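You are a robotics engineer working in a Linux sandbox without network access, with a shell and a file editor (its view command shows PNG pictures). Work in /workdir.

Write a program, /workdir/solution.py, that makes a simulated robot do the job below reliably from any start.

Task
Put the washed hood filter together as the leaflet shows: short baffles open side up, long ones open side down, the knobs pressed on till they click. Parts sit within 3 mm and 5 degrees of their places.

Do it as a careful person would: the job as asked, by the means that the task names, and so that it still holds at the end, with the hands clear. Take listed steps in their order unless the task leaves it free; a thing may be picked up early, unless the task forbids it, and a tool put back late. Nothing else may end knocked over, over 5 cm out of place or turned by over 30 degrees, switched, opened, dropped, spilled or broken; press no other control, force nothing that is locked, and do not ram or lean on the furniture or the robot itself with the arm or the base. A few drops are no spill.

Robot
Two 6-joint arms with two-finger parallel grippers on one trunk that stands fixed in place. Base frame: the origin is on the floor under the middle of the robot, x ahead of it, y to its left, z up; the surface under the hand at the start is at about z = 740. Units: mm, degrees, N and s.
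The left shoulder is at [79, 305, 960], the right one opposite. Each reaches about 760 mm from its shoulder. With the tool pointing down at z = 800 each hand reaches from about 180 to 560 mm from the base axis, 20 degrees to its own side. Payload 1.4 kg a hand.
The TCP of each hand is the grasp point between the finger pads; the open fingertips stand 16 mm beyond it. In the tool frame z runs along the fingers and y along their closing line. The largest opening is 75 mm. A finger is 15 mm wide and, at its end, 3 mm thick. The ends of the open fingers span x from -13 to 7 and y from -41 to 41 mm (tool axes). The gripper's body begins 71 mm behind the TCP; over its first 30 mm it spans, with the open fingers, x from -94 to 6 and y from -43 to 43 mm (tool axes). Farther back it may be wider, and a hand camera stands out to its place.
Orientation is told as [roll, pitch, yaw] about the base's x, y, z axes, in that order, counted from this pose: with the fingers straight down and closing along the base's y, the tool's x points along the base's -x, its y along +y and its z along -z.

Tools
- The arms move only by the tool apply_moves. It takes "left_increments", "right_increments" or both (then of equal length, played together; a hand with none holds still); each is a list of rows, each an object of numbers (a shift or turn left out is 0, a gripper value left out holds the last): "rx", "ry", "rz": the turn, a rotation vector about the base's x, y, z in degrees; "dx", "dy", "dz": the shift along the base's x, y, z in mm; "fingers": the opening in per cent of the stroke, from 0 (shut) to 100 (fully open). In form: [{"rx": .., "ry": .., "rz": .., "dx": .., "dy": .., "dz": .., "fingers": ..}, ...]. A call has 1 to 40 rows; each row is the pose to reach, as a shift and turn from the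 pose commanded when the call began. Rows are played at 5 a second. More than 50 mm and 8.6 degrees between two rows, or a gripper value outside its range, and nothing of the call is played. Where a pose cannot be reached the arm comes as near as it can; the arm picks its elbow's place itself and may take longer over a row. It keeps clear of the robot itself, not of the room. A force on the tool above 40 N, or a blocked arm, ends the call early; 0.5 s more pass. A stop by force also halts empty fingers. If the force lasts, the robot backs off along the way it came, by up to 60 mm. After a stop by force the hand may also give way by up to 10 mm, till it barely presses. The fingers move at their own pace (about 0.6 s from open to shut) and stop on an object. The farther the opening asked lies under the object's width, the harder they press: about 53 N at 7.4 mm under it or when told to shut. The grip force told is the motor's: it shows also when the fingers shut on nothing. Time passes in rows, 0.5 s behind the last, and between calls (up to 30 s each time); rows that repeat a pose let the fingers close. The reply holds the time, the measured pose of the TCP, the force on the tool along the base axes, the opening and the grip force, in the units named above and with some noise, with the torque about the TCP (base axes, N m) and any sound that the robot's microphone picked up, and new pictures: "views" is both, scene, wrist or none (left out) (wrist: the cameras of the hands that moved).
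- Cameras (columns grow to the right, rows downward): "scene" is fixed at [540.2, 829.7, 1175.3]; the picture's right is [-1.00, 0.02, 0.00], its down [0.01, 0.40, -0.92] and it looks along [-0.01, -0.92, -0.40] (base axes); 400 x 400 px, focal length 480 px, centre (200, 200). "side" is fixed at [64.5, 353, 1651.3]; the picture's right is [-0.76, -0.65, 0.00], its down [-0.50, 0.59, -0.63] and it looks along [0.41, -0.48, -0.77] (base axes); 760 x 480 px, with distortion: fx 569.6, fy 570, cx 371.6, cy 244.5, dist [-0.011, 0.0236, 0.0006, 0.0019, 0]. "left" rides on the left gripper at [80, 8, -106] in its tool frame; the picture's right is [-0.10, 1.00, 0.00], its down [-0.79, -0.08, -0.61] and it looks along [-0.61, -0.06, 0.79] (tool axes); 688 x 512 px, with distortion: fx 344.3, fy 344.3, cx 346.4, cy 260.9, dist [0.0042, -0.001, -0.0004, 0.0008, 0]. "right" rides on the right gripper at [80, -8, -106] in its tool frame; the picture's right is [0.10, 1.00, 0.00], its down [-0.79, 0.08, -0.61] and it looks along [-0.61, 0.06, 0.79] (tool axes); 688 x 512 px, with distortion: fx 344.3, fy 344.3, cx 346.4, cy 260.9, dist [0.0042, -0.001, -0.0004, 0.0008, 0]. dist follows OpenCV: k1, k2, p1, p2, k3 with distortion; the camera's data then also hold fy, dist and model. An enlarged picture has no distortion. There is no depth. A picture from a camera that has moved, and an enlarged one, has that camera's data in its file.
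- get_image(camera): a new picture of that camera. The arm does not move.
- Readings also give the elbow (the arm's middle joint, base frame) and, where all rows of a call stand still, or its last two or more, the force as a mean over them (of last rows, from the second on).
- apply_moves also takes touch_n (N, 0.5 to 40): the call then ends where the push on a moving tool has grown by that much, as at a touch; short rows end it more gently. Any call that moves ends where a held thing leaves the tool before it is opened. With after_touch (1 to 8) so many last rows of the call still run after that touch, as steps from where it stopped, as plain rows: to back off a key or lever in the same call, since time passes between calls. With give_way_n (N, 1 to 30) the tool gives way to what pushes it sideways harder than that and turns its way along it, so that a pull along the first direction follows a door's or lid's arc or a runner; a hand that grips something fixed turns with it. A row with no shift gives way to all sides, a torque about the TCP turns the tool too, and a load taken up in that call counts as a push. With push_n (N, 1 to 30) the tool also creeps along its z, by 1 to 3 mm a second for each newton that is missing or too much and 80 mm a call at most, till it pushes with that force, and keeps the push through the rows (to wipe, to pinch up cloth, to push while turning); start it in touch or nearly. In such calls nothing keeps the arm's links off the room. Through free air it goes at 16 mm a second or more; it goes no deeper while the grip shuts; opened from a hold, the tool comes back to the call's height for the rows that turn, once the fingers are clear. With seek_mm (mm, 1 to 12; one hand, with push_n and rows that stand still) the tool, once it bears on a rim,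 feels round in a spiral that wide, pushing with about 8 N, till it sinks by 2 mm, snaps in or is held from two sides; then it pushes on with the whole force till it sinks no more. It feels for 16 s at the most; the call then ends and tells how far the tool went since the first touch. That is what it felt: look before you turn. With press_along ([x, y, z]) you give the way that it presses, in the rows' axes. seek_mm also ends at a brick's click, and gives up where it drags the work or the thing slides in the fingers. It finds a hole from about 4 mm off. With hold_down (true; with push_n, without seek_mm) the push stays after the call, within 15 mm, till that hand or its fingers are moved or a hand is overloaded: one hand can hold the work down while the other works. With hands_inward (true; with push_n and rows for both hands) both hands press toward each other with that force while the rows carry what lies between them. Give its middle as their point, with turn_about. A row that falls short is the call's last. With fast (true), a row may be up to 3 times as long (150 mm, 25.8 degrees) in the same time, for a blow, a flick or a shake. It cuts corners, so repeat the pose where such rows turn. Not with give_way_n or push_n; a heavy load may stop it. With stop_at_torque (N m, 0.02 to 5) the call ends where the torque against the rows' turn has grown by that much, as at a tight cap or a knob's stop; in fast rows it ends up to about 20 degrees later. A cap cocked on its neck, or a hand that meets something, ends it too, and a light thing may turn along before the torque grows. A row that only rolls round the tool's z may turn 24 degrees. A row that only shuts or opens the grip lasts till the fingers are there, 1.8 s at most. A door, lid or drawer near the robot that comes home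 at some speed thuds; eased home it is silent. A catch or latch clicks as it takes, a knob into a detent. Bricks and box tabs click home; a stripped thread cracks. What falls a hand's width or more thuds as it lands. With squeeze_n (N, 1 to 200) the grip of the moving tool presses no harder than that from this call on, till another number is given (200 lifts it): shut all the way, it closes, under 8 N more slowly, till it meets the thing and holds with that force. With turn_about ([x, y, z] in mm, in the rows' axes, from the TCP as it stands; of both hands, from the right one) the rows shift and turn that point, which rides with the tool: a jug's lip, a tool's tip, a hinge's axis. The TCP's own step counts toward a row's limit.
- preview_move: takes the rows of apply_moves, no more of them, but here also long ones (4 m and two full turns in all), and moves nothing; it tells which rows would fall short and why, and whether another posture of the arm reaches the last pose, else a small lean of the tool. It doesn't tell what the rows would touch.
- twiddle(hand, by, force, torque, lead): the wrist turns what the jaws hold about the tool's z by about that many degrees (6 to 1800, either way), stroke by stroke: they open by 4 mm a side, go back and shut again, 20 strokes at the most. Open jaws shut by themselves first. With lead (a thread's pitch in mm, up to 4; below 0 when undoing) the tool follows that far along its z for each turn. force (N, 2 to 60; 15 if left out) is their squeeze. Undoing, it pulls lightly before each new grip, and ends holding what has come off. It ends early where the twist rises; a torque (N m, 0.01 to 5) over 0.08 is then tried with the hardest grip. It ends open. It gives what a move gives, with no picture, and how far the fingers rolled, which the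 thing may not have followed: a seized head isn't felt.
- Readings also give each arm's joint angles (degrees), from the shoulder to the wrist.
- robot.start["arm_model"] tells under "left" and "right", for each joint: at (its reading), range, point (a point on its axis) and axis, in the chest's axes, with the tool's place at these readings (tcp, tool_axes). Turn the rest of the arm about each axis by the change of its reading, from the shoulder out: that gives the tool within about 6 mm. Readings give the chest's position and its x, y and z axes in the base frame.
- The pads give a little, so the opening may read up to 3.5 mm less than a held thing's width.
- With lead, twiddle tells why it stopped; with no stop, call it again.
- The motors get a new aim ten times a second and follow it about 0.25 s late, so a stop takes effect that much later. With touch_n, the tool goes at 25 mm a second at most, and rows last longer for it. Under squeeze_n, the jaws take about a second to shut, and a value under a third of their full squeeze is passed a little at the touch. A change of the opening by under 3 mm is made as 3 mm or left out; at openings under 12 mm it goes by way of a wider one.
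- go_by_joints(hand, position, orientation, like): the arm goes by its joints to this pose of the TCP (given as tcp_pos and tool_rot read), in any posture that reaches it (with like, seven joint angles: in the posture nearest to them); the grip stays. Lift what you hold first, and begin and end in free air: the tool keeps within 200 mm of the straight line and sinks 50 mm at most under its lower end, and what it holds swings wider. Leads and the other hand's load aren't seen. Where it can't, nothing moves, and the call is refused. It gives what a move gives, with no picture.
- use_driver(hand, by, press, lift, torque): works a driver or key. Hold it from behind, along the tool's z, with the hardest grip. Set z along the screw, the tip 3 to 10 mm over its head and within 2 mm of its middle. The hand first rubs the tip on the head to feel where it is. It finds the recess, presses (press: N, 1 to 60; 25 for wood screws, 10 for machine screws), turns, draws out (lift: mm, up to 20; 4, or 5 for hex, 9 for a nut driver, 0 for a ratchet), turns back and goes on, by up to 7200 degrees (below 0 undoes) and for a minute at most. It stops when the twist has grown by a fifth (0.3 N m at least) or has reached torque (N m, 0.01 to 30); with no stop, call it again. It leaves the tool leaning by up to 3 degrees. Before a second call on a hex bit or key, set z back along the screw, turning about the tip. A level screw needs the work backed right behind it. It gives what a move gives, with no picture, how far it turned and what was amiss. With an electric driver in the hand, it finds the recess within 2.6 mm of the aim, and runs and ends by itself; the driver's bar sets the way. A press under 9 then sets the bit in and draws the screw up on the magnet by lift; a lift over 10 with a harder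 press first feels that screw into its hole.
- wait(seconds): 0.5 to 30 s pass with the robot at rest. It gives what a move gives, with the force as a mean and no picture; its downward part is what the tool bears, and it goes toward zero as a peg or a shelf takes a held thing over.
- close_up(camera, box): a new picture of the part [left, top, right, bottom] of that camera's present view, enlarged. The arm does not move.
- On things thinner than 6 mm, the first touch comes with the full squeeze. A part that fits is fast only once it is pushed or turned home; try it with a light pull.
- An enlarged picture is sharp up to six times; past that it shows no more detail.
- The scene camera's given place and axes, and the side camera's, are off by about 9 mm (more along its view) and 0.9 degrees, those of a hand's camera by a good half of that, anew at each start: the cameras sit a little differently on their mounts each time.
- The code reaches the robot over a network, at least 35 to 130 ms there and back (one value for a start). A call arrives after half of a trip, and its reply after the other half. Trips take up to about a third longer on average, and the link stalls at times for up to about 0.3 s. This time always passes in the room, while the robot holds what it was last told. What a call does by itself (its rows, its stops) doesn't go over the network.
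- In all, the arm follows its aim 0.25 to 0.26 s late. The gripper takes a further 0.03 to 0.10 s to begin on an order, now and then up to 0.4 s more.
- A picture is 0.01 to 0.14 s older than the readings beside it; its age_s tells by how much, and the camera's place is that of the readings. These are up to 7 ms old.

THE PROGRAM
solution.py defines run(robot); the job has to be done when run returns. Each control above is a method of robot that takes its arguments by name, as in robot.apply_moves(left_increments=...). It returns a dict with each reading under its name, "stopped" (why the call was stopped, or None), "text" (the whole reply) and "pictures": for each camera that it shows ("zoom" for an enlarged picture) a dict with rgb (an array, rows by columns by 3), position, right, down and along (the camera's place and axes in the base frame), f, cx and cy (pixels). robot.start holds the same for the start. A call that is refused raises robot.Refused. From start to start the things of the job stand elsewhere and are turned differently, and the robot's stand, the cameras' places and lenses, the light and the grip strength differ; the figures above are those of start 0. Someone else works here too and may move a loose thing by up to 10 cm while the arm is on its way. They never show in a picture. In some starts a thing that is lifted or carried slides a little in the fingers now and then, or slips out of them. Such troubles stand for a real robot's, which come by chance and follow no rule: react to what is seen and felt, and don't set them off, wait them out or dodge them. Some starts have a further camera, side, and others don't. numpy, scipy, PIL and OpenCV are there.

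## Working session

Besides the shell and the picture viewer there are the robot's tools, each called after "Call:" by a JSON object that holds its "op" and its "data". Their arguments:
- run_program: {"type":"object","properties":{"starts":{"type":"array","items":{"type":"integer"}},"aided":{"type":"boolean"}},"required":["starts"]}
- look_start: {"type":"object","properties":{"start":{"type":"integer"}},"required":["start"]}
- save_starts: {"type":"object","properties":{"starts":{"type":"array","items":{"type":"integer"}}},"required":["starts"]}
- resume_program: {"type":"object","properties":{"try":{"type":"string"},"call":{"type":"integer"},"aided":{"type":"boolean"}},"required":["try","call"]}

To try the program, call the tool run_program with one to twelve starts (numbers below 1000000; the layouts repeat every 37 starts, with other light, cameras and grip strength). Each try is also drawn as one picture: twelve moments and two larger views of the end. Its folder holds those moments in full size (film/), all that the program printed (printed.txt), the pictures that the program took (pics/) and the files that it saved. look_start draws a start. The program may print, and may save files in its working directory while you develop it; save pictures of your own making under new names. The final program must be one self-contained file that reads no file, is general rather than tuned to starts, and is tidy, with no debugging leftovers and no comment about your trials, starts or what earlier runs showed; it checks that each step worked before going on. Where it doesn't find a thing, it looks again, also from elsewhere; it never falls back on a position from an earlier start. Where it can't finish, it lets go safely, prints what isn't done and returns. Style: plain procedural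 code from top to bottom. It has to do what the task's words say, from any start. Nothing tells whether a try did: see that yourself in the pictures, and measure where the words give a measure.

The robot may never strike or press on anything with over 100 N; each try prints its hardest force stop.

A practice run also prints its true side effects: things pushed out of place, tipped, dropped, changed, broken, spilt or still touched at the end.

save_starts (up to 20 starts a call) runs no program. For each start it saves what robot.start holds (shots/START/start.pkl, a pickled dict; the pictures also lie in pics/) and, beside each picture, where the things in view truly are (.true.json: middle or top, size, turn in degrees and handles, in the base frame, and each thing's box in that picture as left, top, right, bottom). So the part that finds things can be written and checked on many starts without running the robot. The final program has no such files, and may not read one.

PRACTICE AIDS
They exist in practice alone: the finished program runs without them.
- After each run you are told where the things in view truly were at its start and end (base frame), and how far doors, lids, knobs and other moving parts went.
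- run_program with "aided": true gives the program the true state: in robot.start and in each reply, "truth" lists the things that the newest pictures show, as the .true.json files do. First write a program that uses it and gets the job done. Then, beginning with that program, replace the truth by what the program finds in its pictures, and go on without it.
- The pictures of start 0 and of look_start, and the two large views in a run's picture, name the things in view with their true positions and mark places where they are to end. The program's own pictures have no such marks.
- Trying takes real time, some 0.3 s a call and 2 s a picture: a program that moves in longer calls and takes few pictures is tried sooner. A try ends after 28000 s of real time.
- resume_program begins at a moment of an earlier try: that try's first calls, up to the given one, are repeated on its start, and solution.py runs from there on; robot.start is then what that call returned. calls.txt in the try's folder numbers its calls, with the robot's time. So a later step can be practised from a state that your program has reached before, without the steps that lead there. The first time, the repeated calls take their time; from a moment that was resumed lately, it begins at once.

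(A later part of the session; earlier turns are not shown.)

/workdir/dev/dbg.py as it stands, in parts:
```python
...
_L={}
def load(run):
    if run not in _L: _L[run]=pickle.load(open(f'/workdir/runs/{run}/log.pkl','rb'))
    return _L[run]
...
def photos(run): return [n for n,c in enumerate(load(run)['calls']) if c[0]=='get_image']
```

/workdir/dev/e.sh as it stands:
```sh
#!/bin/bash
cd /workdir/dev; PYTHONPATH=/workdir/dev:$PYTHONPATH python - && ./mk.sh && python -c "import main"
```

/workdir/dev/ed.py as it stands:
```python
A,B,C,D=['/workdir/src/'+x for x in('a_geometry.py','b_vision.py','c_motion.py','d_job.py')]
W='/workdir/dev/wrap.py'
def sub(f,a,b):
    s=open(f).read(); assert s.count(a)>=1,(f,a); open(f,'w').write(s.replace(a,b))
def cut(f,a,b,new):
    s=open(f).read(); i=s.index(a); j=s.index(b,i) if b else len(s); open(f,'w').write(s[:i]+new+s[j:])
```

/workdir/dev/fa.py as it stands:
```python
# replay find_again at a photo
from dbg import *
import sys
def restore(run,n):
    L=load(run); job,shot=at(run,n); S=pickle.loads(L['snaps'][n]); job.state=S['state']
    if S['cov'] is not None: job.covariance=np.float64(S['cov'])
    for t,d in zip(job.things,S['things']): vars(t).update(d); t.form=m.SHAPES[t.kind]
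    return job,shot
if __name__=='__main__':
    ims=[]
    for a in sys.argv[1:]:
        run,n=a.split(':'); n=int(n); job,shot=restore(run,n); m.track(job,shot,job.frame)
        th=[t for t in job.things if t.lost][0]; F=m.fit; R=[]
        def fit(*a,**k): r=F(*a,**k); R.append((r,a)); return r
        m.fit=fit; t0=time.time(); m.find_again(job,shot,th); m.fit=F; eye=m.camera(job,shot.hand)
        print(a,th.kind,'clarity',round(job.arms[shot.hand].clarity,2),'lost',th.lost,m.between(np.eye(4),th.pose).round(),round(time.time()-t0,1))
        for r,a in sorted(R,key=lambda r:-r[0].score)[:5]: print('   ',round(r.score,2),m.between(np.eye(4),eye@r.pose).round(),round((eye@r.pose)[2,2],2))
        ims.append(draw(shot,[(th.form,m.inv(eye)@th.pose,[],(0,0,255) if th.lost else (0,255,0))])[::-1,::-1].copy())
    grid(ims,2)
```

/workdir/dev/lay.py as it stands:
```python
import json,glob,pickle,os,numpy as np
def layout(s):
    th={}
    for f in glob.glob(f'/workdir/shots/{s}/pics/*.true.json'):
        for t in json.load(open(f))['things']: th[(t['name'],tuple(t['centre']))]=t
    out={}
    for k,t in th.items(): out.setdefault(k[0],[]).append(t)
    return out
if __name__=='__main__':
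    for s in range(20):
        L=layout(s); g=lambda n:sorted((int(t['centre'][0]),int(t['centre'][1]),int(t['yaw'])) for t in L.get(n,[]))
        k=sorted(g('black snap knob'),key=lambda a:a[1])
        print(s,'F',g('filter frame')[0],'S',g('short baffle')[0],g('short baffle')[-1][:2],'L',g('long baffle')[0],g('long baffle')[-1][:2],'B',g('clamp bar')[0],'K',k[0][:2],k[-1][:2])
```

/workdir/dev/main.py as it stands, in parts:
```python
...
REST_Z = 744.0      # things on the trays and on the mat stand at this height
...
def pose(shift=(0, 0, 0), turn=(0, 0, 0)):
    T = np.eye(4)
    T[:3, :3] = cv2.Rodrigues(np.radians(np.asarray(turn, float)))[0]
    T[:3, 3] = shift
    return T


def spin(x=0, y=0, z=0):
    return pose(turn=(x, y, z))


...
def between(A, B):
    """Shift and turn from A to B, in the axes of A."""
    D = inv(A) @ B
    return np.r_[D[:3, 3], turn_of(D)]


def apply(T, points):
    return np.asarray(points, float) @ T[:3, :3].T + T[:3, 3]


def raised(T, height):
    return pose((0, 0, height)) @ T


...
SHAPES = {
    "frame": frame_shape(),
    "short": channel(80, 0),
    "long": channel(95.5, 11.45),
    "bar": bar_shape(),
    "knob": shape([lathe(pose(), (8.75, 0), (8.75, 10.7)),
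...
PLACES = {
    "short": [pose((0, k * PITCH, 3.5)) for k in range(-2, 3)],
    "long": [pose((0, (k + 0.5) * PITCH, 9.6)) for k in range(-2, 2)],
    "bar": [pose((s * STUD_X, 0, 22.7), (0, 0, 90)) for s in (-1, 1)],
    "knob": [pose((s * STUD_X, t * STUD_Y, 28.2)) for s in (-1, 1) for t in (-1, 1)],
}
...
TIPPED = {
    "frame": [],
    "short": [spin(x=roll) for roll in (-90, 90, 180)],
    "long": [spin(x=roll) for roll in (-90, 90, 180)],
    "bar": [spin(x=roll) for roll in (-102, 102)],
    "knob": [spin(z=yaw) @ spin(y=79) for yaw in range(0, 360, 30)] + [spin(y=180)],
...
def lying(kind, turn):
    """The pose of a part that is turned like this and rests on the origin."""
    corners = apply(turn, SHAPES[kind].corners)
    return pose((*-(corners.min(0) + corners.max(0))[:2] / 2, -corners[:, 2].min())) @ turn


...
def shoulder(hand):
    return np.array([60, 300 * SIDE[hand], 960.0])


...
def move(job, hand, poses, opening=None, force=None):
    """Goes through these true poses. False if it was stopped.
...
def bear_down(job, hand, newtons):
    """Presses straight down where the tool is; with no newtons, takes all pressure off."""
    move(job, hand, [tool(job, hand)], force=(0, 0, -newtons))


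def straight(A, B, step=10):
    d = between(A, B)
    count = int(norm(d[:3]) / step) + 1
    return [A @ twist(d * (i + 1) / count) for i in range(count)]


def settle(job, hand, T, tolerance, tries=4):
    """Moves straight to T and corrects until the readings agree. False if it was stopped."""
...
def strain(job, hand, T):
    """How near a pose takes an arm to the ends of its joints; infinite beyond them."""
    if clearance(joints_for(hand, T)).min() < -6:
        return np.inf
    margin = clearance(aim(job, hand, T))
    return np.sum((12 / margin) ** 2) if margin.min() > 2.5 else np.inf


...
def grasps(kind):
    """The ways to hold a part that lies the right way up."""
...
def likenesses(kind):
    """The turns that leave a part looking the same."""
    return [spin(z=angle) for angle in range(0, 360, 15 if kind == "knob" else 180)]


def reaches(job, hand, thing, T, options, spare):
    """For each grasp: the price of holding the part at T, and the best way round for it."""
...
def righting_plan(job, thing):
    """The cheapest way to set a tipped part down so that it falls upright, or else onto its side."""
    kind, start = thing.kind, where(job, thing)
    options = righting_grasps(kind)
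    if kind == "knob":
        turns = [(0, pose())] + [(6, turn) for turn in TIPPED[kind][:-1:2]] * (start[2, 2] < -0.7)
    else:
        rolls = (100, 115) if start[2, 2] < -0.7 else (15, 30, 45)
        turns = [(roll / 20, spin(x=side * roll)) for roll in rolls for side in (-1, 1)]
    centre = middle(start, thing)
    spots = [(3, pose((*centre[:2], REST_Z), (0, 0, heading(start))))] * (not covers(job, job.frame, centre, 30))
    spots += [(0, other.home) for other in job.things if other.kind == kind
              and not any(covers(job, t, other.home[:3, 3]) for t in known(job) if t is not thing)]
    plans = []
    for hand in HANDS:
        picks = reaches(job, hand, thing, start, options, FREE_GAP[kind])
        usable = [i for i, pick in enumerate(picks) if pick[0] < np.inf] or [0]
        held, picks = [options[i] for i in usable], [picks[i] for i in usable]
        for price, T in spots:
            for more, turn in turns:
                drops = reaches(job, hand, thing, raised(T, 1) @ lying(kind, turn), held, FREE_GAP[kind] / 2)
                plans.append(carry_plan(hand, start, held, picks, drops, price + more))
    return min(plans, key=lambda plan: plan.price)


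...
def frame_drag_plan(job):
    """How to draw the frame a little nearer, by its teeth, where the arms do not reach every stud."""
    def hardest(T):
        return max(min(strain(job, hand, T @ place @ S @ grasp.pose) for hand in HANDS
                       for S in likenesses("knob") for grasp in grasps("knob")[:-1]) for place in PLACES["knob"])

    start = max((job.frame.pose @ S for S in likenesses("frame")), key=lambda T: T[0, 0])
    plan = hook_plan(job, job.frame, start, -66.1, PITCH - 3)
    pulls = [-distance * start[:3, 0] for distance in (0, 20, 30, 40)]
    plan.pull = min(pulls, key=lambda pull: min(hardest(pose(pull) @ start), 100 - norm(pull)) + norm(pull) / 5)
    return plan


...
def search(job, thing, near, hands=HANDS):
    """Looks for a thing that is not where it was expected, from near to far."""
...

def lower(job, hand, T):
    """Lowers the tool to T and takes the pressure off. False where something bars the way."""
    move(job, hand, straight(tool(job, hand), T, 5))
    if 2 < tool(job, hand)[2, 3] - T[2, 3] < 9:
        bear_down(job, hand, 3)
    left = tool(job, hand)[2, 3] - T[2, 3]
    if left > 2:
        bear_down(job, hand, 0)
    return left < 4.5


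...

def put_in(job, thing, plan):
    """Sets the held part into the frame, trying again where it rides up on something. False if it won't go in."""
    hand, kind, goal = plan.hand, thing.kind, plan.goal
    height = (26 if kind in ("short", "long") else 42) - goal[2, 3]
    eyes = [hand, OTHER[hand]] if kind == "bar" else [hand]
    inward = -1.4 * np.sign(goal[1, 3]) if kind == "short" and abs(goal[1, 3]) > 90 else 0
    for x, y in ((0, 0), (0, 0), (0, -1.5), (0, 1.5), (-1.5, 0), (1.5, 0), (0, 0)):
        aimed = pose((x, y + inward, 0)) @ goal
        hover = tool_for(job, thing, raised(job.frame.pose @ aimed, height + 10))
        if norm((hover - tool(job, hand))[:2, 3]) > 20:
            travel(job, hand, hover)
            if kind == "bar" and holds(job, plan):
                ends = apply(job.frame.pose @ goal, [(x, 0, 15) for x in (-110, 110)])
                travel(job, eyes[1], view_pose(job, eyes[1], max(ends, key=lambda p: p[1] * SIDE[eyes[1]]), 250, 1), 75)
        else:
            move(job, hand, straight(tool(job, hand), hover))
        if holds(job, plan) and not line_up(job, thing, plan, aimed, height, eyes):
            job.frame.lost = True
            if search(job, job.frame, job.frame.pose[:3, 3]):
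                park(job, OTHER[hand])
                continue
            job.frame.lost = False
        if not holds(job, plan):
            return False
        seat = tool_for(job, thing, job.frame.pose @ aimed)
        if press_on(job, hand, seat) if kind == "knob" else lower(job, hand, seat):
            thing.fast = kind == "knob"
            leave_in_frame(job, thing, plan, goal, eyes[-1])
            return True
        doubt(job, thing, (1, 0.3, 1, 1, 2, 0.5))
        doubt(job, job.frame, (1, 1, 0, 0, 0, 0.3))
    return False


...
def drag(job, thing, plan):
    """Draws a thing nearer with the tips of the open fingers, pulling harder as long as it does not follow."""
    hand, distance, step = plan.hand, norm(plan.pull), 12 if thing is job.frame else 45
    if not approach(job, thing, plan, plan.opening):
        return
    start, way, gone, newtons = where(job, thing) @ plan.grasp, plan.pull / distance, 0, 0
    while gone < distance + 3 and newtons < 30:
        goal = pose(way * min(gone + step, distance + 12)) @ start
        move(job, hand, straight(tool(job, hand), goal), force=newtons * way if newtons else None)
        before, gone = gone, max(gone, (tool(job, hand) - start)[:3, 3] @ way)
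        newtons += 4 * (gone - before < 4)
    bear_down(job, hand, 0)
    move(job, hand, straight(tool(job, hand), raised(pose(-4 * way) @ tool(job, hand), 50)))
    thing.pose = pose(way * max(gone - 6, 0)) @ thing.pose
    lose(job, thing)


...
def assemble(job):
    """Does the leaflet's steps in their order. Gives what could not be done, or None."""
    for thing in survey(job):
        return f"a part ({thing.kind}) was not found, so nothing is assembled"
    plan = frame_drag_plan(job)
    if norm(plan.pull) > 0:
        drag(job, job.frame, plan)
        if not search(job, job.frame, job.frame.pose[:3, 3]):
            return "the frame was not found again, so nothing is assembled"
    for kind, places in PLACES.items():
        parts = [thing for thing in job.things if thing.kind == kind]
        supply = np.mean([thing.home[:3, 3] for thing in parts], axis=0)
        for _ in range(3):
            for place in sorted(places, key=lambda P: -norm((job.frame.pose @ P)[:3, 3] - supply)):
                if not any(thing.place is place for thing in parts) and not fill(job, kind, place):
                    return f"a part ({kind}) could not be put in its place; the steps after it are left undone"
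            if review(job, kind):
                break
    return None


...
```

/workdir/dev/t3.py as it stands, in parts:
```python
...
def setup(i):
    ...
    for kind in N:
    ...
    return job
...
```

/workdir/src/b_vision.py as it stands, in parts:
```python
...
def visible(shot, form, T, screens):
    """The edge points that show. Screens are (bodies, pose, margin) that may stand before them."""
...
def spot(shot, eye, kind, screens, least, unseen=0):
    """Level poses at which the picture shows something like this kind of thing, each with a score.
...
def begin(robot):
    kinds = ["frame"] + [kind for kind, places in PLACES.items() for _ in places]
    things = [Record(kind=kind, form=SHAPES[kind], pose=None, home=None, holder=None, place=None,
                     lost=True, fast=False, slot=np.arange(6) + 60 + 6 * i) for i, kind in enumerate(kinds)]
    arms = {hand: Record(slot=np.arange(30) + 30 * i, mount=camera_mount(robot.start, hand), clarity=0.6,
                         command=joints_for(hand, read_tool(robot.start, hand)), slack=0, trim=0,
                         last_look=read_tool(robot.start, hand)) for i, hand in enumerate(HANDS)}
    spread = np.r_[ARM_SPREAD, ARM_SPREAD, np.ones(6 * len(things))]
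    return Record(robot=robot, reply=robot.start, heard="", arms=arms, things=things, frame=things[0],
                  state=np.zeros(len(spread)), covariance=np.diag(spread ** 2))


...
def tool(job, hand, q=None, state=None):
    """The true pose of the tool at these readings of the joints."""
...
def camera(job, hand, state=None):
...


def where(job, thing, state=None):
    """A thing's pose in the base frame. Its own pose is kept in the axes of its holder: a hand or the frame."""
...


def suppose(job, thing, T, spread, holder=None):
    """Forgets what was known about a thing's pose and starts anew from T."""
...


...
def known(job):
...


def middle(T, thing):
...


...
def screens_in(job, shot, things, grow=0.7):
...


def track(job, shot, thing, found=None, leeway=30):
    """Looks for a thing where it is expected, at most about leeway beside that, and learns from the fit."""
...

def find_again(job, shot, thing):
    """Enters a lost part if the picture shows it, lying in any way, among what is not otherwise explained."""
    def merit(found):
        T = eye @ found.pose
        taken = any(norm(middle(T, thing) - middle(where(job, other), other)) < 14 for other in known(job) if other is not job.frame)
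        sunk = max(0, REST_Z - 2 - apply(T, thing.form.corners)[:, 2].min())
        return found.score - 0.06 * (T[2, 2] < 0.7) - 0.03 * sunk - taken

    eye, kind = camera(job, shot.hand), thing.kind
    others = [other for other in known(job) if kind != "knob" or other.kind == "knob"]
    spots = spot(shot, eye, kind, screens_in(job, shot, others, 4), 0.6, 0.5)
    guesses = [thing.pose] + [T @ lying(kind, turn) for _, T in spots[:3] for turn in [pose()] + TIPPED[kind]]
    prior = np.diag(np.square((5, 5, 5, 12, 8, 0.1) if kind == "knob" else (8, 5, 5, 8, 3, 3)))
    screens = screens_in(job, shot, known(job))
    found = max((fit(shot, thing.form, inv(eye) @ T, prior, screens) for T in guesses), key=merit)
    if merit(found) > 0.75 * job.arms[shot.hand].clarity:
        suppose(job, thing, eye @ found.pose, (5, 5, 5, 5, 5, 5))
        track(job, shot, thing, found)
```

```bash
cd /workdir/dev; cat k3.py; python - <<'X'
from dbg import *
L=load('015_start5'); n=photos('015_start5')[60]; print(n,[t for t in L['calls'][n][2]['truth']][:3])
X
grep -n -A32 "295  put_in long9" ../runs/015_start5/trace.txt | cut -c1-150
```

```text
from dbg import *
import dbg,sys,tr
for run in sys.argv[1:]:
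    L=load(run); print('==',run)
    lines=open(f'/workdir/runs/{run}/trace.txt').read().splitlines()
    for i,l in enumerate(lines):
        if 'pressed' in l:
            j=max(k for k in range(i) if ' lined ' in lines[k]); n=int(lines[j].split()[0])
            t=[t for t in L['tracks'] if t['call']<=n and t['kind']=='knob' and t['held']][-1]; n=t['call']
            T=L['calls'][n][2]['truth']; f=[x for x in T if x['name']=='filter frame']
            if not f: continue
            f=f[0]; est=m.inv(t['frame'])@t['world']; 
            k=min((x for x in T if 'knob' in x['name']),key=lambda x:m.norm(np.array(x['centre'])-t['world'][:3,3]))
            F=m.pose((*f['centre'][:2],744),(0,0,f['yaw']+90)); tp=m.apply(m.inv(F),k['centre'])-[0,0,9.9]
            P=min(m.PLACES['knob'],key=lambda P:m.norm(P[:3,3]-tp))[:3,3]
            r=L['calls'][n-1][2]; r=r if 'left_tcp_pos' in r else L['calls'][n-2][2]; z=m.read_tool(r,t['held'])[:3,2]
            print(n,t['held'][0],P[:2],'lean',int(np.degrees(np.arccos(-z[2]))),'az',int(np.degrees(np.arctan2(z[1],z[0]))),'true',(tp-P).round(1),'est',(est[:3,3]-P).round(1),'tilt',k['tilt'],l.split('pressed')[1][:28])
    dbg._L.clear()
196 [{'name': 'filter frame', 'centre': [598.0, 8.0, 763.0], 'size': [284.0, 201.0, 38.0], 'yaw': -89.0, 'tilt': 0, 'foot_top_z': [744.0, 782.0]}, {'name': 'short baffle', 'centre': [599.0, -95.0, 754.0], 'size': [34.0, 160.0, 13.0], 'yaw': -89.0, 'tilt': 0, 'foot_top_z': [748.0, 761.0]}, {'name': 'short baffle', 'centre': [598.0, -43.0, 754.0], 'size': [34.0, 160.0, 13.0], 'yaw': -89.0, 'tilt': 0, 'foot_top_z': [748.0, 761.0]}]
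347: 295  put_in long9 to [  0.  -78.1   9.6]
348- 297      #201 r frame0 ok 0.64 [ 0.6 -0.4  0.5  0.   0.1 -0.1]
349- 297      #202 r long9* ok 0.70 [2.5 0.3 0.  0.3 0.2 0.2]
350- 299     settle n=2 [ 0.4 -1.3 -0.2]
351- 300      #203 r frame0 ok 0.63 [ 0.6 -0.9  0.3  0.1  0.1 -0.1]
352- 300      #204 r long9* ok 0.68 [ 0.1  0.  -0.1  0.   0.  -0. ]
353- 300    lined True [-0.1 -0.3  2.1  0.1 -0.1  0. ] sd [0.6 0.1 0.3 0.4 0.1 0.1]
354- 302     force [ 0  0 -3] at [579.4 -64.7 780.7] off [ 1.3 -0.2 -1.8] F=[-4.9, -2.1, 2.3]
355- 303     force [0 0 0] at [580.4 -64.6 782.2] off [1.  0.1 1.6] F=[0.9, 0.0, -1.2]
356- 303    lowered False [6.4 2.4 8.4] F=[0.9, 0.0, -1.2]
357- 305      #205 r frame0 ok 0.62 [-0.2  0.6  0.7  0.1 -0.1  0.1]
358- 305      #206 r long9* ok 0.69 [ 0.   0.   0.   0.1 -0.1  0. ]
359- 307     settle n=2 [0.1 0.  0.3]
360- 308      #207 r frame0 ok 0.62 [-0.7 -0.  -1.  -0.1  0.   0. ]
361- 308      #208 r long9* ok 0.69 [ 0. -0. -0.  0. -0. -0.]
362- 308    lined True [ 0.7 -0.1  3.3 -0.  -0.  -0.1] sd [0.5 0.1 0.3 0.4 0.1 0.1]
363- 310     force [0 0 0] at [573.6 -65.4 787.8] off [-0.4  1.   4.1] F=[-5.1, -3.9, -1.9]
364- 310    lowered False [-0.4  1.3 14. ] F=[-5.1, -3.9, -1.9]
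365- 312      #209 r frame0 ok 0.63 [ 0.5 -0.7  0.3 -0.  -0.  -0. ]
366- 312      #210 r long9* ok 0.67 [ 0.1 -0.1 -0.  -0.1 -0.1 -0.1]
367- 313     settle n=1 [-0.3 -0.6  0.1]
368- 314      #211 r frame0 ok 0.61 [-0.1 -0.2 -0.1  0.   0.1 -0.1]
369- 314      #212 r long9* ok 0.67 [-0. -0.  0. -0.  0. -0.]
370- 314    lined True [-0.2 -0.5  2.6  0.   0.  -0.1] sd [0.5 0.1 0.3 0.4 0.1 0.1]
371- 316     force [0 0 0] at [573.9 -68.7 785.6] off [-1.3 -0.6  0.7] F=[-8.7, -4.4, -0.7]
372- 316    lowered False [-0.4 -0.2 11.7] F=[-8.7, -4.4, -0.7]
373- 318      #213 r frame0 ok 0.68 [-1.6  3.1  0.8  0.  -0.1  0.3]
374- 318      #214 r long9* ok 0.71 [ 0.1  0.  -0.1 -0.1 -0.1  0. ]
375- 320     settle n=2 [-0.9 -1.1  0.2]
376- 321      #215 r frame0 ok 0.63 [-0.7 -0.6 -1.3 -0.1  0.1 -0.1]
377- 321      #216 r long9* ok 0.72 [-0.  -0.   0.   0.1  0.  -0. ]
378- 321    lined True [-0.4 -0.7  3.4 -0.1  0.  -0. ] sd [0.5 0.1 0.3 0.4 0.1 0.1]
379- 323     force [0 0 0] at [576.1 -63.9 786.5] off [-0.7 -0.5  2.3] F=[-9.7, -5.2, -1.1]
```

```bash
cd /workdir/dev; cat > k6.py <<'X'
# true offset of the held part (frame axes) at the last photo before each lowering, and the outcome
from dbg import *
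import dbg,sys,tr
R=[]
for run in sys.argv[1:]:
    L=load(run); lines=open(f'/workdir/runs/{run}/trace.txt').read().splitlines(); ins=False
    for i,l in enumerate(lines):
        if ' put_in ' in l: ins=True
        if ' put_by ' in l: ins=False
        if ('lowered' in l or 'pressed' in l) and ins:
            j=max(k for k in range(i) if ' lined ' in lines[k]); n=int(lines[j].split()[0])
            t=[t for t in L['tracks'] if t['call']<=n and t['held']][-1]; n=t['call']; kind=t['kind']
            T=L['calls'][n][2]['truth']; f=[x for x in T if x['name']=='filter frame']
            if not f: continue
            f=f[0]; est=m.inv(t['frame'])@t['world']; c=m.apply(t['world'],(0,0,m.SHAPES[kind].high[2]/2))
            k=min((x for x in T if x['name']==tr.N[kind]),key=lambda x:m.norm(np.array(x['centre'])-c))
            F=m.pose((*f['centre'][:2],744),(0,0,f['yaw']+90)); tp=m.apply(m.inv(F),k['centre']); ec=m.apply(m.inv(t['frame']),c)
            P=min(m.PLACES[kind],key=lambda P:m.norm((P[:3,3]-tp)[:2]))[:3,3]
            R.append((kind,t['held'][0],'True' in l,*(tp-P)[:2],*(tp-ec),k['tilt'],run[-2:],n))
    dbg._L.clear()
for kind in m.PLACES:
    for ok in(True,False):
        a=np.array([r[3:9] for r in R if r[0]==kind and r[2]==ok])
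        if len(a): print(kind,ok,len(a),'true xy | true-est xyz | tilt: mean',a.mean(0).round(1),'sd',a.std(0).round(1))
    for r in R:
        if r[0]==kind and not r[2]: print('    ',r[1],np.round(r[3:9],1),r[9:])
X
python k6.py 015_start{0,1,5,7,9,11,14,18}
```

```text
short True 46 true xy | true-est xyz | tilt: mean [-1.6 -0.1 -1.4  0.2  1.3  0.5] sd [1.8 0.9 1.7 0.6 1.4 0.7]
short False 6 true xy | true-est xyz | tilt: mean [-0.  -0.5  0.3 -0.2 -0.1  0.2] sd [1.6 0.7 1.5 0.4 1.5 0.4]
     l [ 0.  -1.1  0.4  0.1 -0.5  0. ] ('t1', 78)
     l [-1.  -0.1  0.2  0.1 -0.3  0. ] ('t9', 126)
     l [-3.  -1.1 -2.8  0.3  3.3  0. ] ('t9', 214)
     l [ 0.9 -1.3  1.  -0.6 -0.6  0. ] ('18', 74)
     l [ 1.9  0.5  1.3 -0.2 -1.2  0. ] ('18', 105)
     l [ 1.   0.2  1.6 -0.7 -1.2  1. ] ('18', 112)
long True 40 true xy | true-est xyz | tilt: mean [ 0.5  0.3  0.7  0.1 -0.2  0. ] sd [0.8 0.9 0.7 0.5 0.7 0.2]
long False 29 true xy | true-est xyz | tilt: mean [ 0.9 -0.1  1.2  0.1 -0.3  0.1] sd [1.2 1.1 1.2 0.6 0.4 0.3]
     r [ 0.   0.9  1.   0.6 -0.6  0. ] ('t0', 203)
     r [ 0.   1.   0.9  0.8 -0.6  0. ] ('t0', 236)
     r [ 0.   0.9 -0.   0.2 -0.4  0. ] ('t1', 210)
     r [ 1.  -1.   0.7  0.1 -0.5  0. ] ('t1', 271)
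     r [ 4.5  0.9  5.5  0.4 -0.4  0. ] ('t5', 206)
     r [ 4.5 -0.1  4.9  0.4 -0.1  1. ] ('t5', 213)
     r [-0.4  1.   0.4  0.3 -0.3  0. ] ('t5', 239)
     r [ 1.5 -0.   1.   0.5  0.5  0. ] ('t5', 246)
     r [ 1.5 -2.   1.8  0.2 -0.8  0. ] ('t5', 255)
     r [ 1.6  1.   1.6  0.4 -0.6  0. ] ('t5', 264)
     r [ 0.6  0.1  0.8  0.4 -0.6  0. ] ('t5', 300)
     r [1.6 0.  1.  0.2 0.2 0. ] ('t5', 308)
     r [ 0.6 -0.9  0.9  1.  -0.1  0. ] ('t5', 314)
     r [0.7 1.1 1.1 0.2 0.2 0. ] ('t5', 321)
     l [ 1.   0.5  1.3 -0.2 -0.1  0. ] ('t7', 175)
     l [ 0.7  1.6  0.8  0.5 -0.3  0. ] ('t7', 217)
     r [ 1.   0.1  1.2  1.  -0.6  0. ] ('t9', 335)
     r [ 2.   0.1  2.1  1.1 -0.7  0. ] ('t9', 350)
     l [ 1.4 -1.   0.7 -0.8 -1.   0. ] ('11', 198)
     r [ 0.8 -0.   1.7 -0.7 -0.8  0. ] ('11', 233)
     r [ 0.8 -0.   1.1  0.2 -0.6  0. ] ('11', 243)
     r [ 0.6 -3.   1.  -0.7 -0.2  0. ] ('11', 250)
     l [-0.6 -0.1 -0.2 -0.8  0.2  0. ] ('14', 232)
     l [ 0.3 -1.1  1.  -0.7  0.5  0. ] ('14', 238)
     l [ 1.3 -1.1  1.3 -0.6  0.7  0. ] ('14', 246)
     r [-0.3  0.7  0.6  0.1 -0.4  0. ] ('18', 224)
     l [ 1.  -1.   0.6 -0.6 -0.5  1. ] ('18', 275)
     l [-0.5  0.6  0.5  0.1 -0.1  0. ] ('18', 288)
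     l [-0.7 -2.5  0.1 -0.3  0.4  1. ] ('18', 302)
bar True 16 true xy | true-est xyz | tilt: mean [-0.   0.4  0.1  0.1 -0.4  2. ] sd [0.9 0.9 0.9 0.9 0.7 0.9]
bar False 9 true xy | true-est xyz | tilt: mean [ 0.6 -0.1  0.6  0.3 -0.4  2.7] sd [1.1 1.5 1.1 1.1 0.8 0.5]
     r [ 0.3  0.   0.4  0.1 -0.1  3. ] ('t0', 333)
     r [ 0.3  1.4  0.4  0.6 -0.4  3. ] ('t5', 350)
     r [ 0.3  0.4  0.6  0.8 -0.4  3. ] ('t5', 359)
     l [ 3.3  2.   2.7  2.2 -1.5  2. ] ('t9', 400)
     l [ 1.3  1.   1.3  0.6 -0.7  2. ] ('t9', 409)
     l [ 1.3 -1.   1.5  0.7 -1.5  3. ] ('t9', 422)
     l [ 0.1 -0.5 -0.1  0.4 -0.5  2. ] ('18', 417)
     l [-0.7 -1.8 -0.8 -1.9  0.8  3. ] ('18', 426)
     l [-0.4 -2.7 -1.1 -1.   0.8  3. ] ('18', 435)
knob True 26 true xy | true-est xyz | tilt: mean [ 0.1  0.3  0.2  0.2 -0.2  1.5] sd [2.  1.  2.  0.9 0.9 1.1]
knob False 4 true xy | true-est xyz | tilt: mean [ 0.5  0.1  1.  -0.2  0.2  1.8] sd [2.8 1.2 2.7 0.7 0.4 1.3]
     r [ 0.7  0.2  1.2 -0.2 -0.4  3. ] ('t1', 476)
     l [4.9 2.  5.1 1.  0.7 1. ] ('11', 426)
     l [-2.9 -0.4 -2.6 -0.6  0.3  3. ] ('18', 532)
     r [-0.6 -1.4  0.2 -0.9  0.1  0. ] ('18', 598)
```

```bash
cd /workdir; sed -n '/ 527  put_in knob12/,/FILL/p' runs/015_start18/trace.txt | cut -c1-150 | sed 's/  */ /g'; for s in 0 1 5 7 11 14 18; do grep -B2 "pressed True" runs/015_start$s/trace.txt | grep -o "force \[ *0 *0 *-[0-9]*\]" | tr -d ' ' | sed 's/force\[00//' | tr '\n' ' '; done;  python - <<'X'
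import sys; sys.path.insert(0,'/workdir/dev')
from dbg import *
for run,n in (('015_start5',350),('015_start9',409),('015_start18',417),('015_start0',333)):
    L=load(run); t=[t for t in L['tracks'] if t['call']<=n and t['held']][-1]
    print([ (x['tilt'],x['foot_top_z'],x['size']) for x in L['calls'][n][2]['truth'] if 'bar' in x['name'] and x['centre'][2]>790], m.between(t['frame']@m.spin(z=90),t['world'])[3:], t['world'][2,:3]*57.3)
X
```

```text
 527 put_in knob12 to [-88.7 132.2 28.2]
 529 #354 l frame0 ok 0.55 [-1. -1.2 -0.3 -0.1 0.1 -0.2]
 529 #355 l knob12* ok 0.58 [ 2.2 -0. 0.4 0.8 2.6 -0. ]
 531 settle n=2 [-0.3 0.5 0.1]
 532 #356 l frame0 ok 0.54 [ 0.2 0.1 1.2 -0.2 0.1 -0. ]
 532 #357 l knob12* ok 0.57 [ 0.6 -0.1 -0.1 -0.2 0. -0. ]
 532 lined True [-0.3 0.1 1.8 -0. 0.2 0.2] sd [1. 0.2 0.3 0.7 0.7 0. ]
 534 settle n=2 [ 0.3 -0.6 -0.1]
 535 force [ 0 0 -4] at [504.4 233.5 798. ] off [-2.2 -0.7 -2.1] F=[-1.2, 0.1, 7.7]
 536 force [ 0 0 -4] at [506.9 234.5 798. ] off [-4.2 0.9 -0. ] F=[-7.1, 1.8, 8.4]
 537 force [ 0 0 -4] at [511.2 232.3 794.4] off [-3.9 -0.7 -3.6] F=[-2.1, 0.5, 2.8]
 538 force [ 0 0 -8] at [511.1 231.8 790. ] off [-0. -0.5 -4.4] F=[0.2, 0.8, 8.4]
 539 force [ 0 0 -12] at [509.9 232. 787.9] off [-1.2 0.3 -2.1] F=[-4.1, 1.1, 14.8]
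 540 force [ 0 0 -16] at [509.2 232. 786.6] off [-0.7 -0. -1.3] F=[-6.9, 1.2, 18.5]
 541 force [ 0 0 -20] at [508.1 230.8 784.8] off [-1.1 -1.2 -1.7] F=[-8.8, 1.2, 22.9]
 542 force [ 0 0 -24] at [507.5 231.8 782.9] off [-0.6 1. -1.9] F=[-9.1, 0.7, 24.8]
 543 force [ 0 0 -28] at [504.9 232.1 780.5] off [-2.6 0.3 -2.4] F=[-4.9, 1.3, 24.2]
 544 force [0 0 0] at [510.3 232.5 792.6] off [ 5.4 0.4 12.1] F=[0.1, -0.2, -3.7]
 544 pressed False [ 0.2 -1.2 2.6] F=[0.1, -0.2, -3.7]
 546 #358 l frame0 ok 0.53 [ 0.8 -3. 0.4 0. -0.1 -0.4]
 546 #359 l knob12* ok 0.61 [-5.7 0.4 1.9 -0.7 6.1 0. ]
 548 settle n=2 [1. 0.4 0.6]
 549 #360 l frame0 ok 0.56 [-0.9 0.4 0. 0.1 -0.1 0.2]
 549 #361 l knob12* ok 0.66 [-2.5 0.3 -0.1 -0.1 2.1 -0. ]
 549 lined True [ 0.7 0.8 0.5 -0.2 1.4 0.2] sd [0.9 0.2 0.2 0.6 0.6 0.1]
 550 settle n=1 [ 0.4 0.4 -0.2]
 551 force [ 0 0 -4] at [509.2 232.5 797.8] off [ 0.2 0.2 -0.2] F=[0.0, -0.6, 5.6]
 552 force [ 0 0 -4] at [512.8 232.4 794.3] off [-0.6 0.7 -3.5] F=[-0.6, 0.2, 3.1]
 553 force [ 0 0 -4] at [513.4 231.9 790.4] off [-3.9 0.9 -3.8] F=[-4.6, 0.0, 5.5]
 554 force [ 0 0 -8] at [512.5 233. 788.8] off [-1. 1.1 -1.7] F=[-2.2, 0.4, 11.7]
 555 force [ 0 0 -12] at [511.8 233. 787.4] off [-0.6 -0. -1.4] F=[-6.0, 0.5, 13.5]
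 556 TEXT heard: snap
 556 force [ 0 0 -16] at [510.5 233.1 785.5] off [-1.3 0.1 -1.9] F=[-2.6, 1.0, 14.5]
 557 force [0 0 0] at [512.9 233.2 790.4] off [2.4 0.1 4.9] F=[0.1, -0.6, -1.1]
 557 pressed True [0.5 1.4 2.4] F=[0.1, -0.6, -1.1]
 559 put [-88.7 132.2 28.2 0. 0. 0. ] lost=False holder=frame
 559 FILL knob [ 88.7 -132.2 28.2] t=836
-8] -16] -4] -16] -12] -12] -12] -16] -12] -12] -16] -12] -12] -16] -12] -12] -12] -12] -16] -4] -8] -12] -8] -16] -16] -16] [(3, [785.0, 824.0], [282.0, 18.0, 36.0])] [0.28 0.14 0.02] [-0.18  0.66 57.3 ]
[(2, [787.0, 826.0], [282.0, 18.0, 36.0])] [ -0.13   0.26 179.93] [-0.13 -0.28 57.3 ]
[(2, [786.0, 823.0], [282.0, 18.0, 36.0])] [ -0.06  -0.18 179.9 ] [-0.02 -0.37 57.3 ]
[(3, [785.0, 824.0], [282.0, 18.0, 36.0])] [ 0.33  0.12 -0.07] [-0.21  0.66 57.3 ]
```

```bash
cd /workdir/dev; python - <<'X'
from dbg import *
L=load('015_start14'); job=L['job']; job.reply=[c[2] for c in L['calls'] if 'left_tcp_pos' in c[2]][-1]
for t in job.things: t.form=m.SHAPES[t.kind]
th=[t for t in job.things if t.kind=='knob' and t.place is None][0]
for P in m.PLACES['knob']:
    T=job.frame.pose@P; print(T[:3,3])
    for hand in m.HANDS:
        o=m.grasps('knob'); R=m.reaches(job,hand,th,T,o,14); print(hand,np.round([r[0] for r in R],1), np.round([min(m.strain(job,hand,T@S@g.pose) for S in m.likenesses('knob')) for g in o],1))
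X
grep "FILL\| pick " ../runs/015_start14/trace.txt | tail -6
```

```text
[515.19 -30.92 772.6 ]
left [inf inf 0.3 0.2 0.2 0.2 0.2] [inf inf 0.2 0.2 0.1 0.1 0.1]
right [inf 0.3 0.2 0.1 0.1 0.2 0.2] [inf 0.3 0.2 0.1 0.1 0.1 0.1]
[505.91 233.32 772.49]
left [4.7 4.6 4.6 4.6 4.6 4.6 4.6] [0.2 0.1 0.1 0.1 0.1 0.2 0.2]
right [inf inf inf inf inf inf  6.] [inf inf inf inf inf inf  1.]
[692.48 -24.7  771.73]
left [inf inf inf inf inf inf inf] [inf inf inf inf inf inf inf]
right [inf inf inf inf inf inf 0.9] [inf inf inf inf inf inf 0.7]
[683.2  239.54 771.63]
left [inf inf inf 6.1 4.9 4.7 4.6] [inf inf inf 0.7 0.3 0.2 0.2]
right [inf inf inf inf inf inf inf] [inf inf inf inf inf inf inf]
 418  pick left bar11 at [429.  130.7 744.2] up=1.00 g=[-1.2 -3.2 39.6] z=[ 1.7  4.6 -8.7] price 0.7
 447 FILL knob [ 88.7 132.2  28.2] t=696
 447  pick left knob14 at [ 426.8 -183.   744.1] up=1.00 g=[-3.4  3.4 19. ] z=[ 4.9 -4.9 -7.2] price 1.4
 470 FILL knob [-88.7 132.2  28.2] t=726
 470  pick left knob13 at [ 430.  -236.9  744. ] up=1.00 g=[-2.4  4.2 19. ] z=[ 3.5 -6.  -7.2] price 1.9
 493 FILL knob [  88.7 -132.2   28.2] t=757
```

```bash
cd /workdir; grep -l "left the tool" runs/*/trace.txt | while read f; do echo $f; grep -B3 -A1 "left the tool" $f | grep -v "#" | cut -c1-130; done; cd dev; python - <<'X'
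from dbg import *
L=load('015_start5'); name,kw,r=L['calls'][68]; R=kw['left_increments']
print(len(R)); print([[round(w[k]) for k in('dx','dy','dz')] for w in R[:13]]); print(L['calls'][67][2]['left_tcp_pos'],r['left_tcp_pos'],r['t']-L['calls'][67][2]['t'],r['text'][:400])
X
grep -A6 " 68   put " ../runs/015_start5/trace.txt | cut -c1-140; cat ../runs/*/trace.txt | grep -c "picked True"
```

```text
runs/010_start123/trace.txt
  76     settle n=1 [ 0.1  0.3 -0.3]
  77   picked True w=5.1
  77  put left bar10 to [-88.7  -0.   22.7] (True,)
  78    STOP stopped in row 4 (left hand): the held thing left the tool; the commanded pose is now the measured one
  78    TEXT stopped in row 4 (left hand): the held thing left the tool; the commanded pose is now the measured one
  79    lined False [ -12.6 -104.4   31.2   -0.    -0.1    5.2] sd [1.5 1.  1.5 1.5 1.5 1.2]
runs/011_start0/trace.txt
  34     settle n=2 [ 0.4 -0.1 -0.3]
  35   picked True w=0.7
  35  put_in short2 to [   0.  -104.1    3.5] final=True
  36    STOP stopped in row 4 (right hand): the held thing left the tool; the commanded pose is now the measured one
  36   put [-196.3  341.7   60.6    0.5   -0.   -87.4] lost=False holder=right
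runs/011_start9/trace.txt
  53     settle n=2 [-0.1 -0.3 -0.2]
  54   picked True w=1.0
  54  put_in short4 to [ -0.  -52.1   3.5] final=True
  55    STOP stopped in row 13 (left hand): the held thing left the tool; the commanded pose is now the measured one
  55   put [ 37.3 161.1  61.9  -1.1   1.9  41.1] lost=False holder=left
runs/013_start5/trace.txt
  51     settle n=2 [ 0.7  1.  -0.3]
  52   picked True w=0.7
  52  put_in short4 to [  -0.  -104.1    3.5] final=True
  53    STOP stopped in row 9 (right hand): the held thing left the tool; the commanded pose is now the measured one
  53   put [  -2.5 -103.3   49.5   -0.6   -0.5 -179.8] lost=False holder=right
runs/013_start8/trace.txt
 153     settle n=1 [-0.1 -1.4 -0.4]
 154   picked True w=0.7
 154  put_in short4 to [  0.  104.1   3.5] final=True
 155    STOP stopped in row 7 (left hand): the held thing left the tool; the commanded pose is now the measured one
 155   put [ -13.2  288.3   62.7   -0.4   -2.6 -108. ] lost=False holder=left
runs/015_start5/trace.txt
  66     settle n=2 [-1.   0.7 -0.6]
  67   picked True w=0.7
  67  put_in short5 to [  0.  -52.1   3.5]
  68    STOP stopped in row 11 (left hand): the held thing left the tool; the commanded pose is now the measured one
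  68   put [-14.3 198.7  68.   -2.5   5.   54.4] lost=False holder=left
24
[[3, 0, 26], [2, 0, 46], [2, 0, 66], [2, 0, 66], [13, -20, 62], [24, -40, 63], [34, -60, 65], [43, -81, 68], [51, -102, 68], [59, -123, 68], [65, -145, 69], [71, -167, 70], [74, -185, 69]]
[489.5, 327.6, 760.4] [551.1, 195.7, 830.1] 3.1999999999999886 t: 163.7
left_tcp_pos: [551.1, 195.7, 830.1]
left_tool_rot: [3.7, -32.4, 52.4]
left_wrist_force: [0.1, 0.0, -0.1]
left_moment: [-0.02, 0.01, -0.01]
left_width: 0.0
left_gripper_force: 39.6
left_joint angles: [18.0, 54.2, 0.0, 60.5, 57.4, 121.7, 69.2]
left_elbow: [283.2, 227.9, 1115.2]
right_tcp_pos: [294.4, -383.5, 930.2]
right_tool_rot: [-0.3, -11.9, -4.7]
right_wrist_force: [-0.2, 0.0, 0.0]
righ
  68   put [-14.3 198.7  68.   -2.5   5.   54.4] lost=False holder=left
  68  SEARCH short5 near [588.2 209.4 811.5]
  70      #66 l frame0 ok 0.68 [ 0.2  2.2 -0.4 -0.   0.1  0.1]
  70      #67 l short5 ok 0.80 new
  70   FOUND True [559.  252.7 754.2   3.7  -4.1  61.3]
  70  pick left short5 at [559.  252.7 754.2] up=1.00 g=[-32.1  16.2  20.4] z=[ 6.4 -0.  -7.7] price 2.7
  72      #68 l frame0 ok 0.74 [ 0.3 -2.5  1.3 -0.3 -0.   0.1]
343
```

```bash
cd /workdir/dev; ./e.sh <<'X'
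from ed import *
cut(D,'def lower(','def put_in','''def outward(hand, T):
    way = np.r_[T[:2, 3] - shoulder(hand)[:2], 0]
    return way / norm(way)


def height_over(job, hand, T):
    return tool(job, hand)[2, 3] - T[2, 3]


def feel_in(job, hand, T, distances):
    """Slides the held part out and back under a light push, until it has sunk to about the tool pose T."""
    for distance in distances:
        if height_over(job, hand, T) < 4.5:
            break
        beside = pose(distance * outward(hand, T)) @ raised(T, height_over(job, hand, T))
        move(job, hand, straight(tool(job, hand), beside, 2.5), force=(0, 0, -4))


def lower(job, hand, T, distances=()):
    """Lowers the tool to T, feeling round where something bars the way. False if it stays too high."""
    move(job, hand, straight(tool(job, hand), T, 5))
    if height_over(job, hand, T) < 2:
        return True
    if height_over(job, hand, T) < 9:
        bear_down(job, hand, 3)
    feel_in(job, hand, T, distances)
    down = height_over(job, hand, T) < 4.5
    bear_down(job, hand, 0)
    return down


def press_on(job, hand, T):
    """Feels the held knob onto its stud and presses ever harder till it clicks, the tool about at T."""
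    settle(job, hand, pose(-3.5 * outward(hand, T)) @ raised(T, 11), 1, 3)
    job.heard = ""
    feel_in(job, hand, T, (-3.5, 1, 5, 8, -4, -9, -3.5, 1, 5))
    for newtons in range(8, 30, 4):
        off = (tool(job, hand) - T)[:3, 3]
        if "snap" in job.heard or norm(off[:2]) > 12 or not -12 < off[2] < 4.5:
            break
        bear_down(job, hand, newtons)
    bear_down(job, hand, 0)
    return "snap" in job.heard


''')
sub(D,'''    inward = -1.4 * np.sign(goal[1, 3]) if kind == "short" and abs(goal[1, 3]) > 90 else 0
    for x, y in ((0, 0), (0, 0), (0, -1.5), (0, 1.5), (-1.5, 0), (1.5, 0), (0, 0)):
        aimed = pose((x, y + inward, 0)) @ goal
''','''    nearer = 1.2 * (kind in ("long", "bar"))
    inward = -1.4 * np.sign(goal[1, 3]) if kind == "short" and abs(goal[1, 3]) > 90 else 0
    for aside in (0, 0, -1.5, 1.5, 0):
        aimed = pose((-nearer, inward + aside, 0)) @ goal
''')
sub(D,"else lower(job, hand, seat):","else lower(job, hand, seat, (-4, -9, -3, 2, 6)):")
sub(D,'''    while gone < distance + 3 and newtons < 30:
        goal = pose(way * min(gone + step, distance + 12)) @ start
''','''    while gone < distance + 3 + newtons / 2 and newtons < 30:
        goal = pose(way * min(gone + step, distance + 12 + newtons / 2)) @ start
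''')
sub(D,"thing.pose = pose(way * max(gone - 6, 0)) @ thing.pose","thing.pose = pose(way * max(gone - 6 - newtons / 2, 0)) @ thing.pose")
cut(D,'    plan = frame_drag_plan(job)','    for kind, places in PLACES','''    for _ in range(3):
        plan = frame_drag_plan(job)
        if not plan.pull.any():
            break
        drag(job, job.frame, plan)
        if not search(job, job.frame, job.frame.pose[:3, 3]):
            return "the frame was not found again, so nothing is assembled"
''')
cut(C,'    pulls = [-distance * start[:3, 0] for distance in (0, 20, 30, 40)]',None,'''    drawn = norm((job.frame.pose - job.frame.home)[:2, 3])
    distance = min((d for d in (0, 10, 20, 30, 36) if d == 0 or d + drawn < 38),
                   key=lambda d: min(hardest(start @ pose((5 - d, 0, 0))), 100 - d) + (d + 5 * (d > 0)) / 5)
    plan.pull = -distance * np.r_[start[:2, 0], 0]
    return plan
''')
sub(C,"[(6, turn) for turn in TIPPED[kind][:-1:2]] * (start[2, 2] < -0.7)","[(6, turn) for turn in TIPPED[kind][:-1:2] if start[2, 2] < -0.7]")
cut(B,'def find_again',None,'''def find_again(job, shot, thing):
    """Enters a lost part if the picture shows it, lying in any way, among what is not otherwise explained."""
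    def merit(found):
        T = eye @ found.pose
        taken = any(norm(middle(T, thing) - middle(where(job, other), other)) < 14 for other in known(job) if other is not job.frame)
        sunk = max(0, REST_Z - 2 - apply(T, thing.form.corners)[:, 2].min())
        shown = len(visible(shot, thing.form, found.pose, screens)) / (len(visible(shot, thing.form, found.pose, [])) + 1)
        return found.score * min(1, shown / 0.6) - 0.06 * (T[2, 2] < 0.7) - 0.03 * sunk - taken

    eye, kind = camera(job, shot.hand), thing.kind
    others = [other for other in known(job) if kind != "knob" or other.kind == "knob"]
    spots = spot(shot, eye, kind, screens_in(job, shot, others, 4), 0.6, 0.5)
    guesses = [thing.pose] + [T @ lying(kind, turn) for _, T in spots[:4] for turn in [pose()] + TIPPED[kind]]
    prior = np.diag(np.square((5, 5, 5, 12, 8, 0.1) if kind == "knob" else (8, 5, 5, 8, 3, 3)))
    screens = screens_in(job, shot, known(job))
    found = max((fit(shot, thing.form, inv(eye) @ T, prior, screens) for T in guesses), key=merit)
    if merit(found) > 0.75 * job.arms[shot.hand].clarity:
        suppose(job, thing, eye @ found.pose, (5, 5, 5, 5, 5, 5))
        track(job, shot, thing, found)
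''')
X
python fa.py 015_start9:497 015_start9:502 015_start5:70 | grep -v "^   "; OMP_NUM_THREADS=1 python - <<'X'
import t3,main as m
for i in range(20):
    job=t3.setup(i); job.frame.home=job.frame.pose; print(i,round(m.norm(m.frame_drag_plan(job).pull)),end='; ')
X
```

```text
015_start9:497 knob clarity 0.75 lost False [370.  82. 744.   0.   1.   0.] 3.3
015_start9:502 knob clarity 0.77 lost True [645. -18. 741.  -2.   1.  -0.] 2.2
015_start5:70 short clarity 0.74 lost False [559. 253. 754.   4.  -4.  61.] 2.2
0 0; 1 10; 2 0; 3 0; 4 0; 5 0; 6 0; 7 0; 8 0; 9 0; 10 0; 11 0; 12 0; 13 0; 14 36; 15 0; 16 0; 17 0; 18 0; 19 0; 
```

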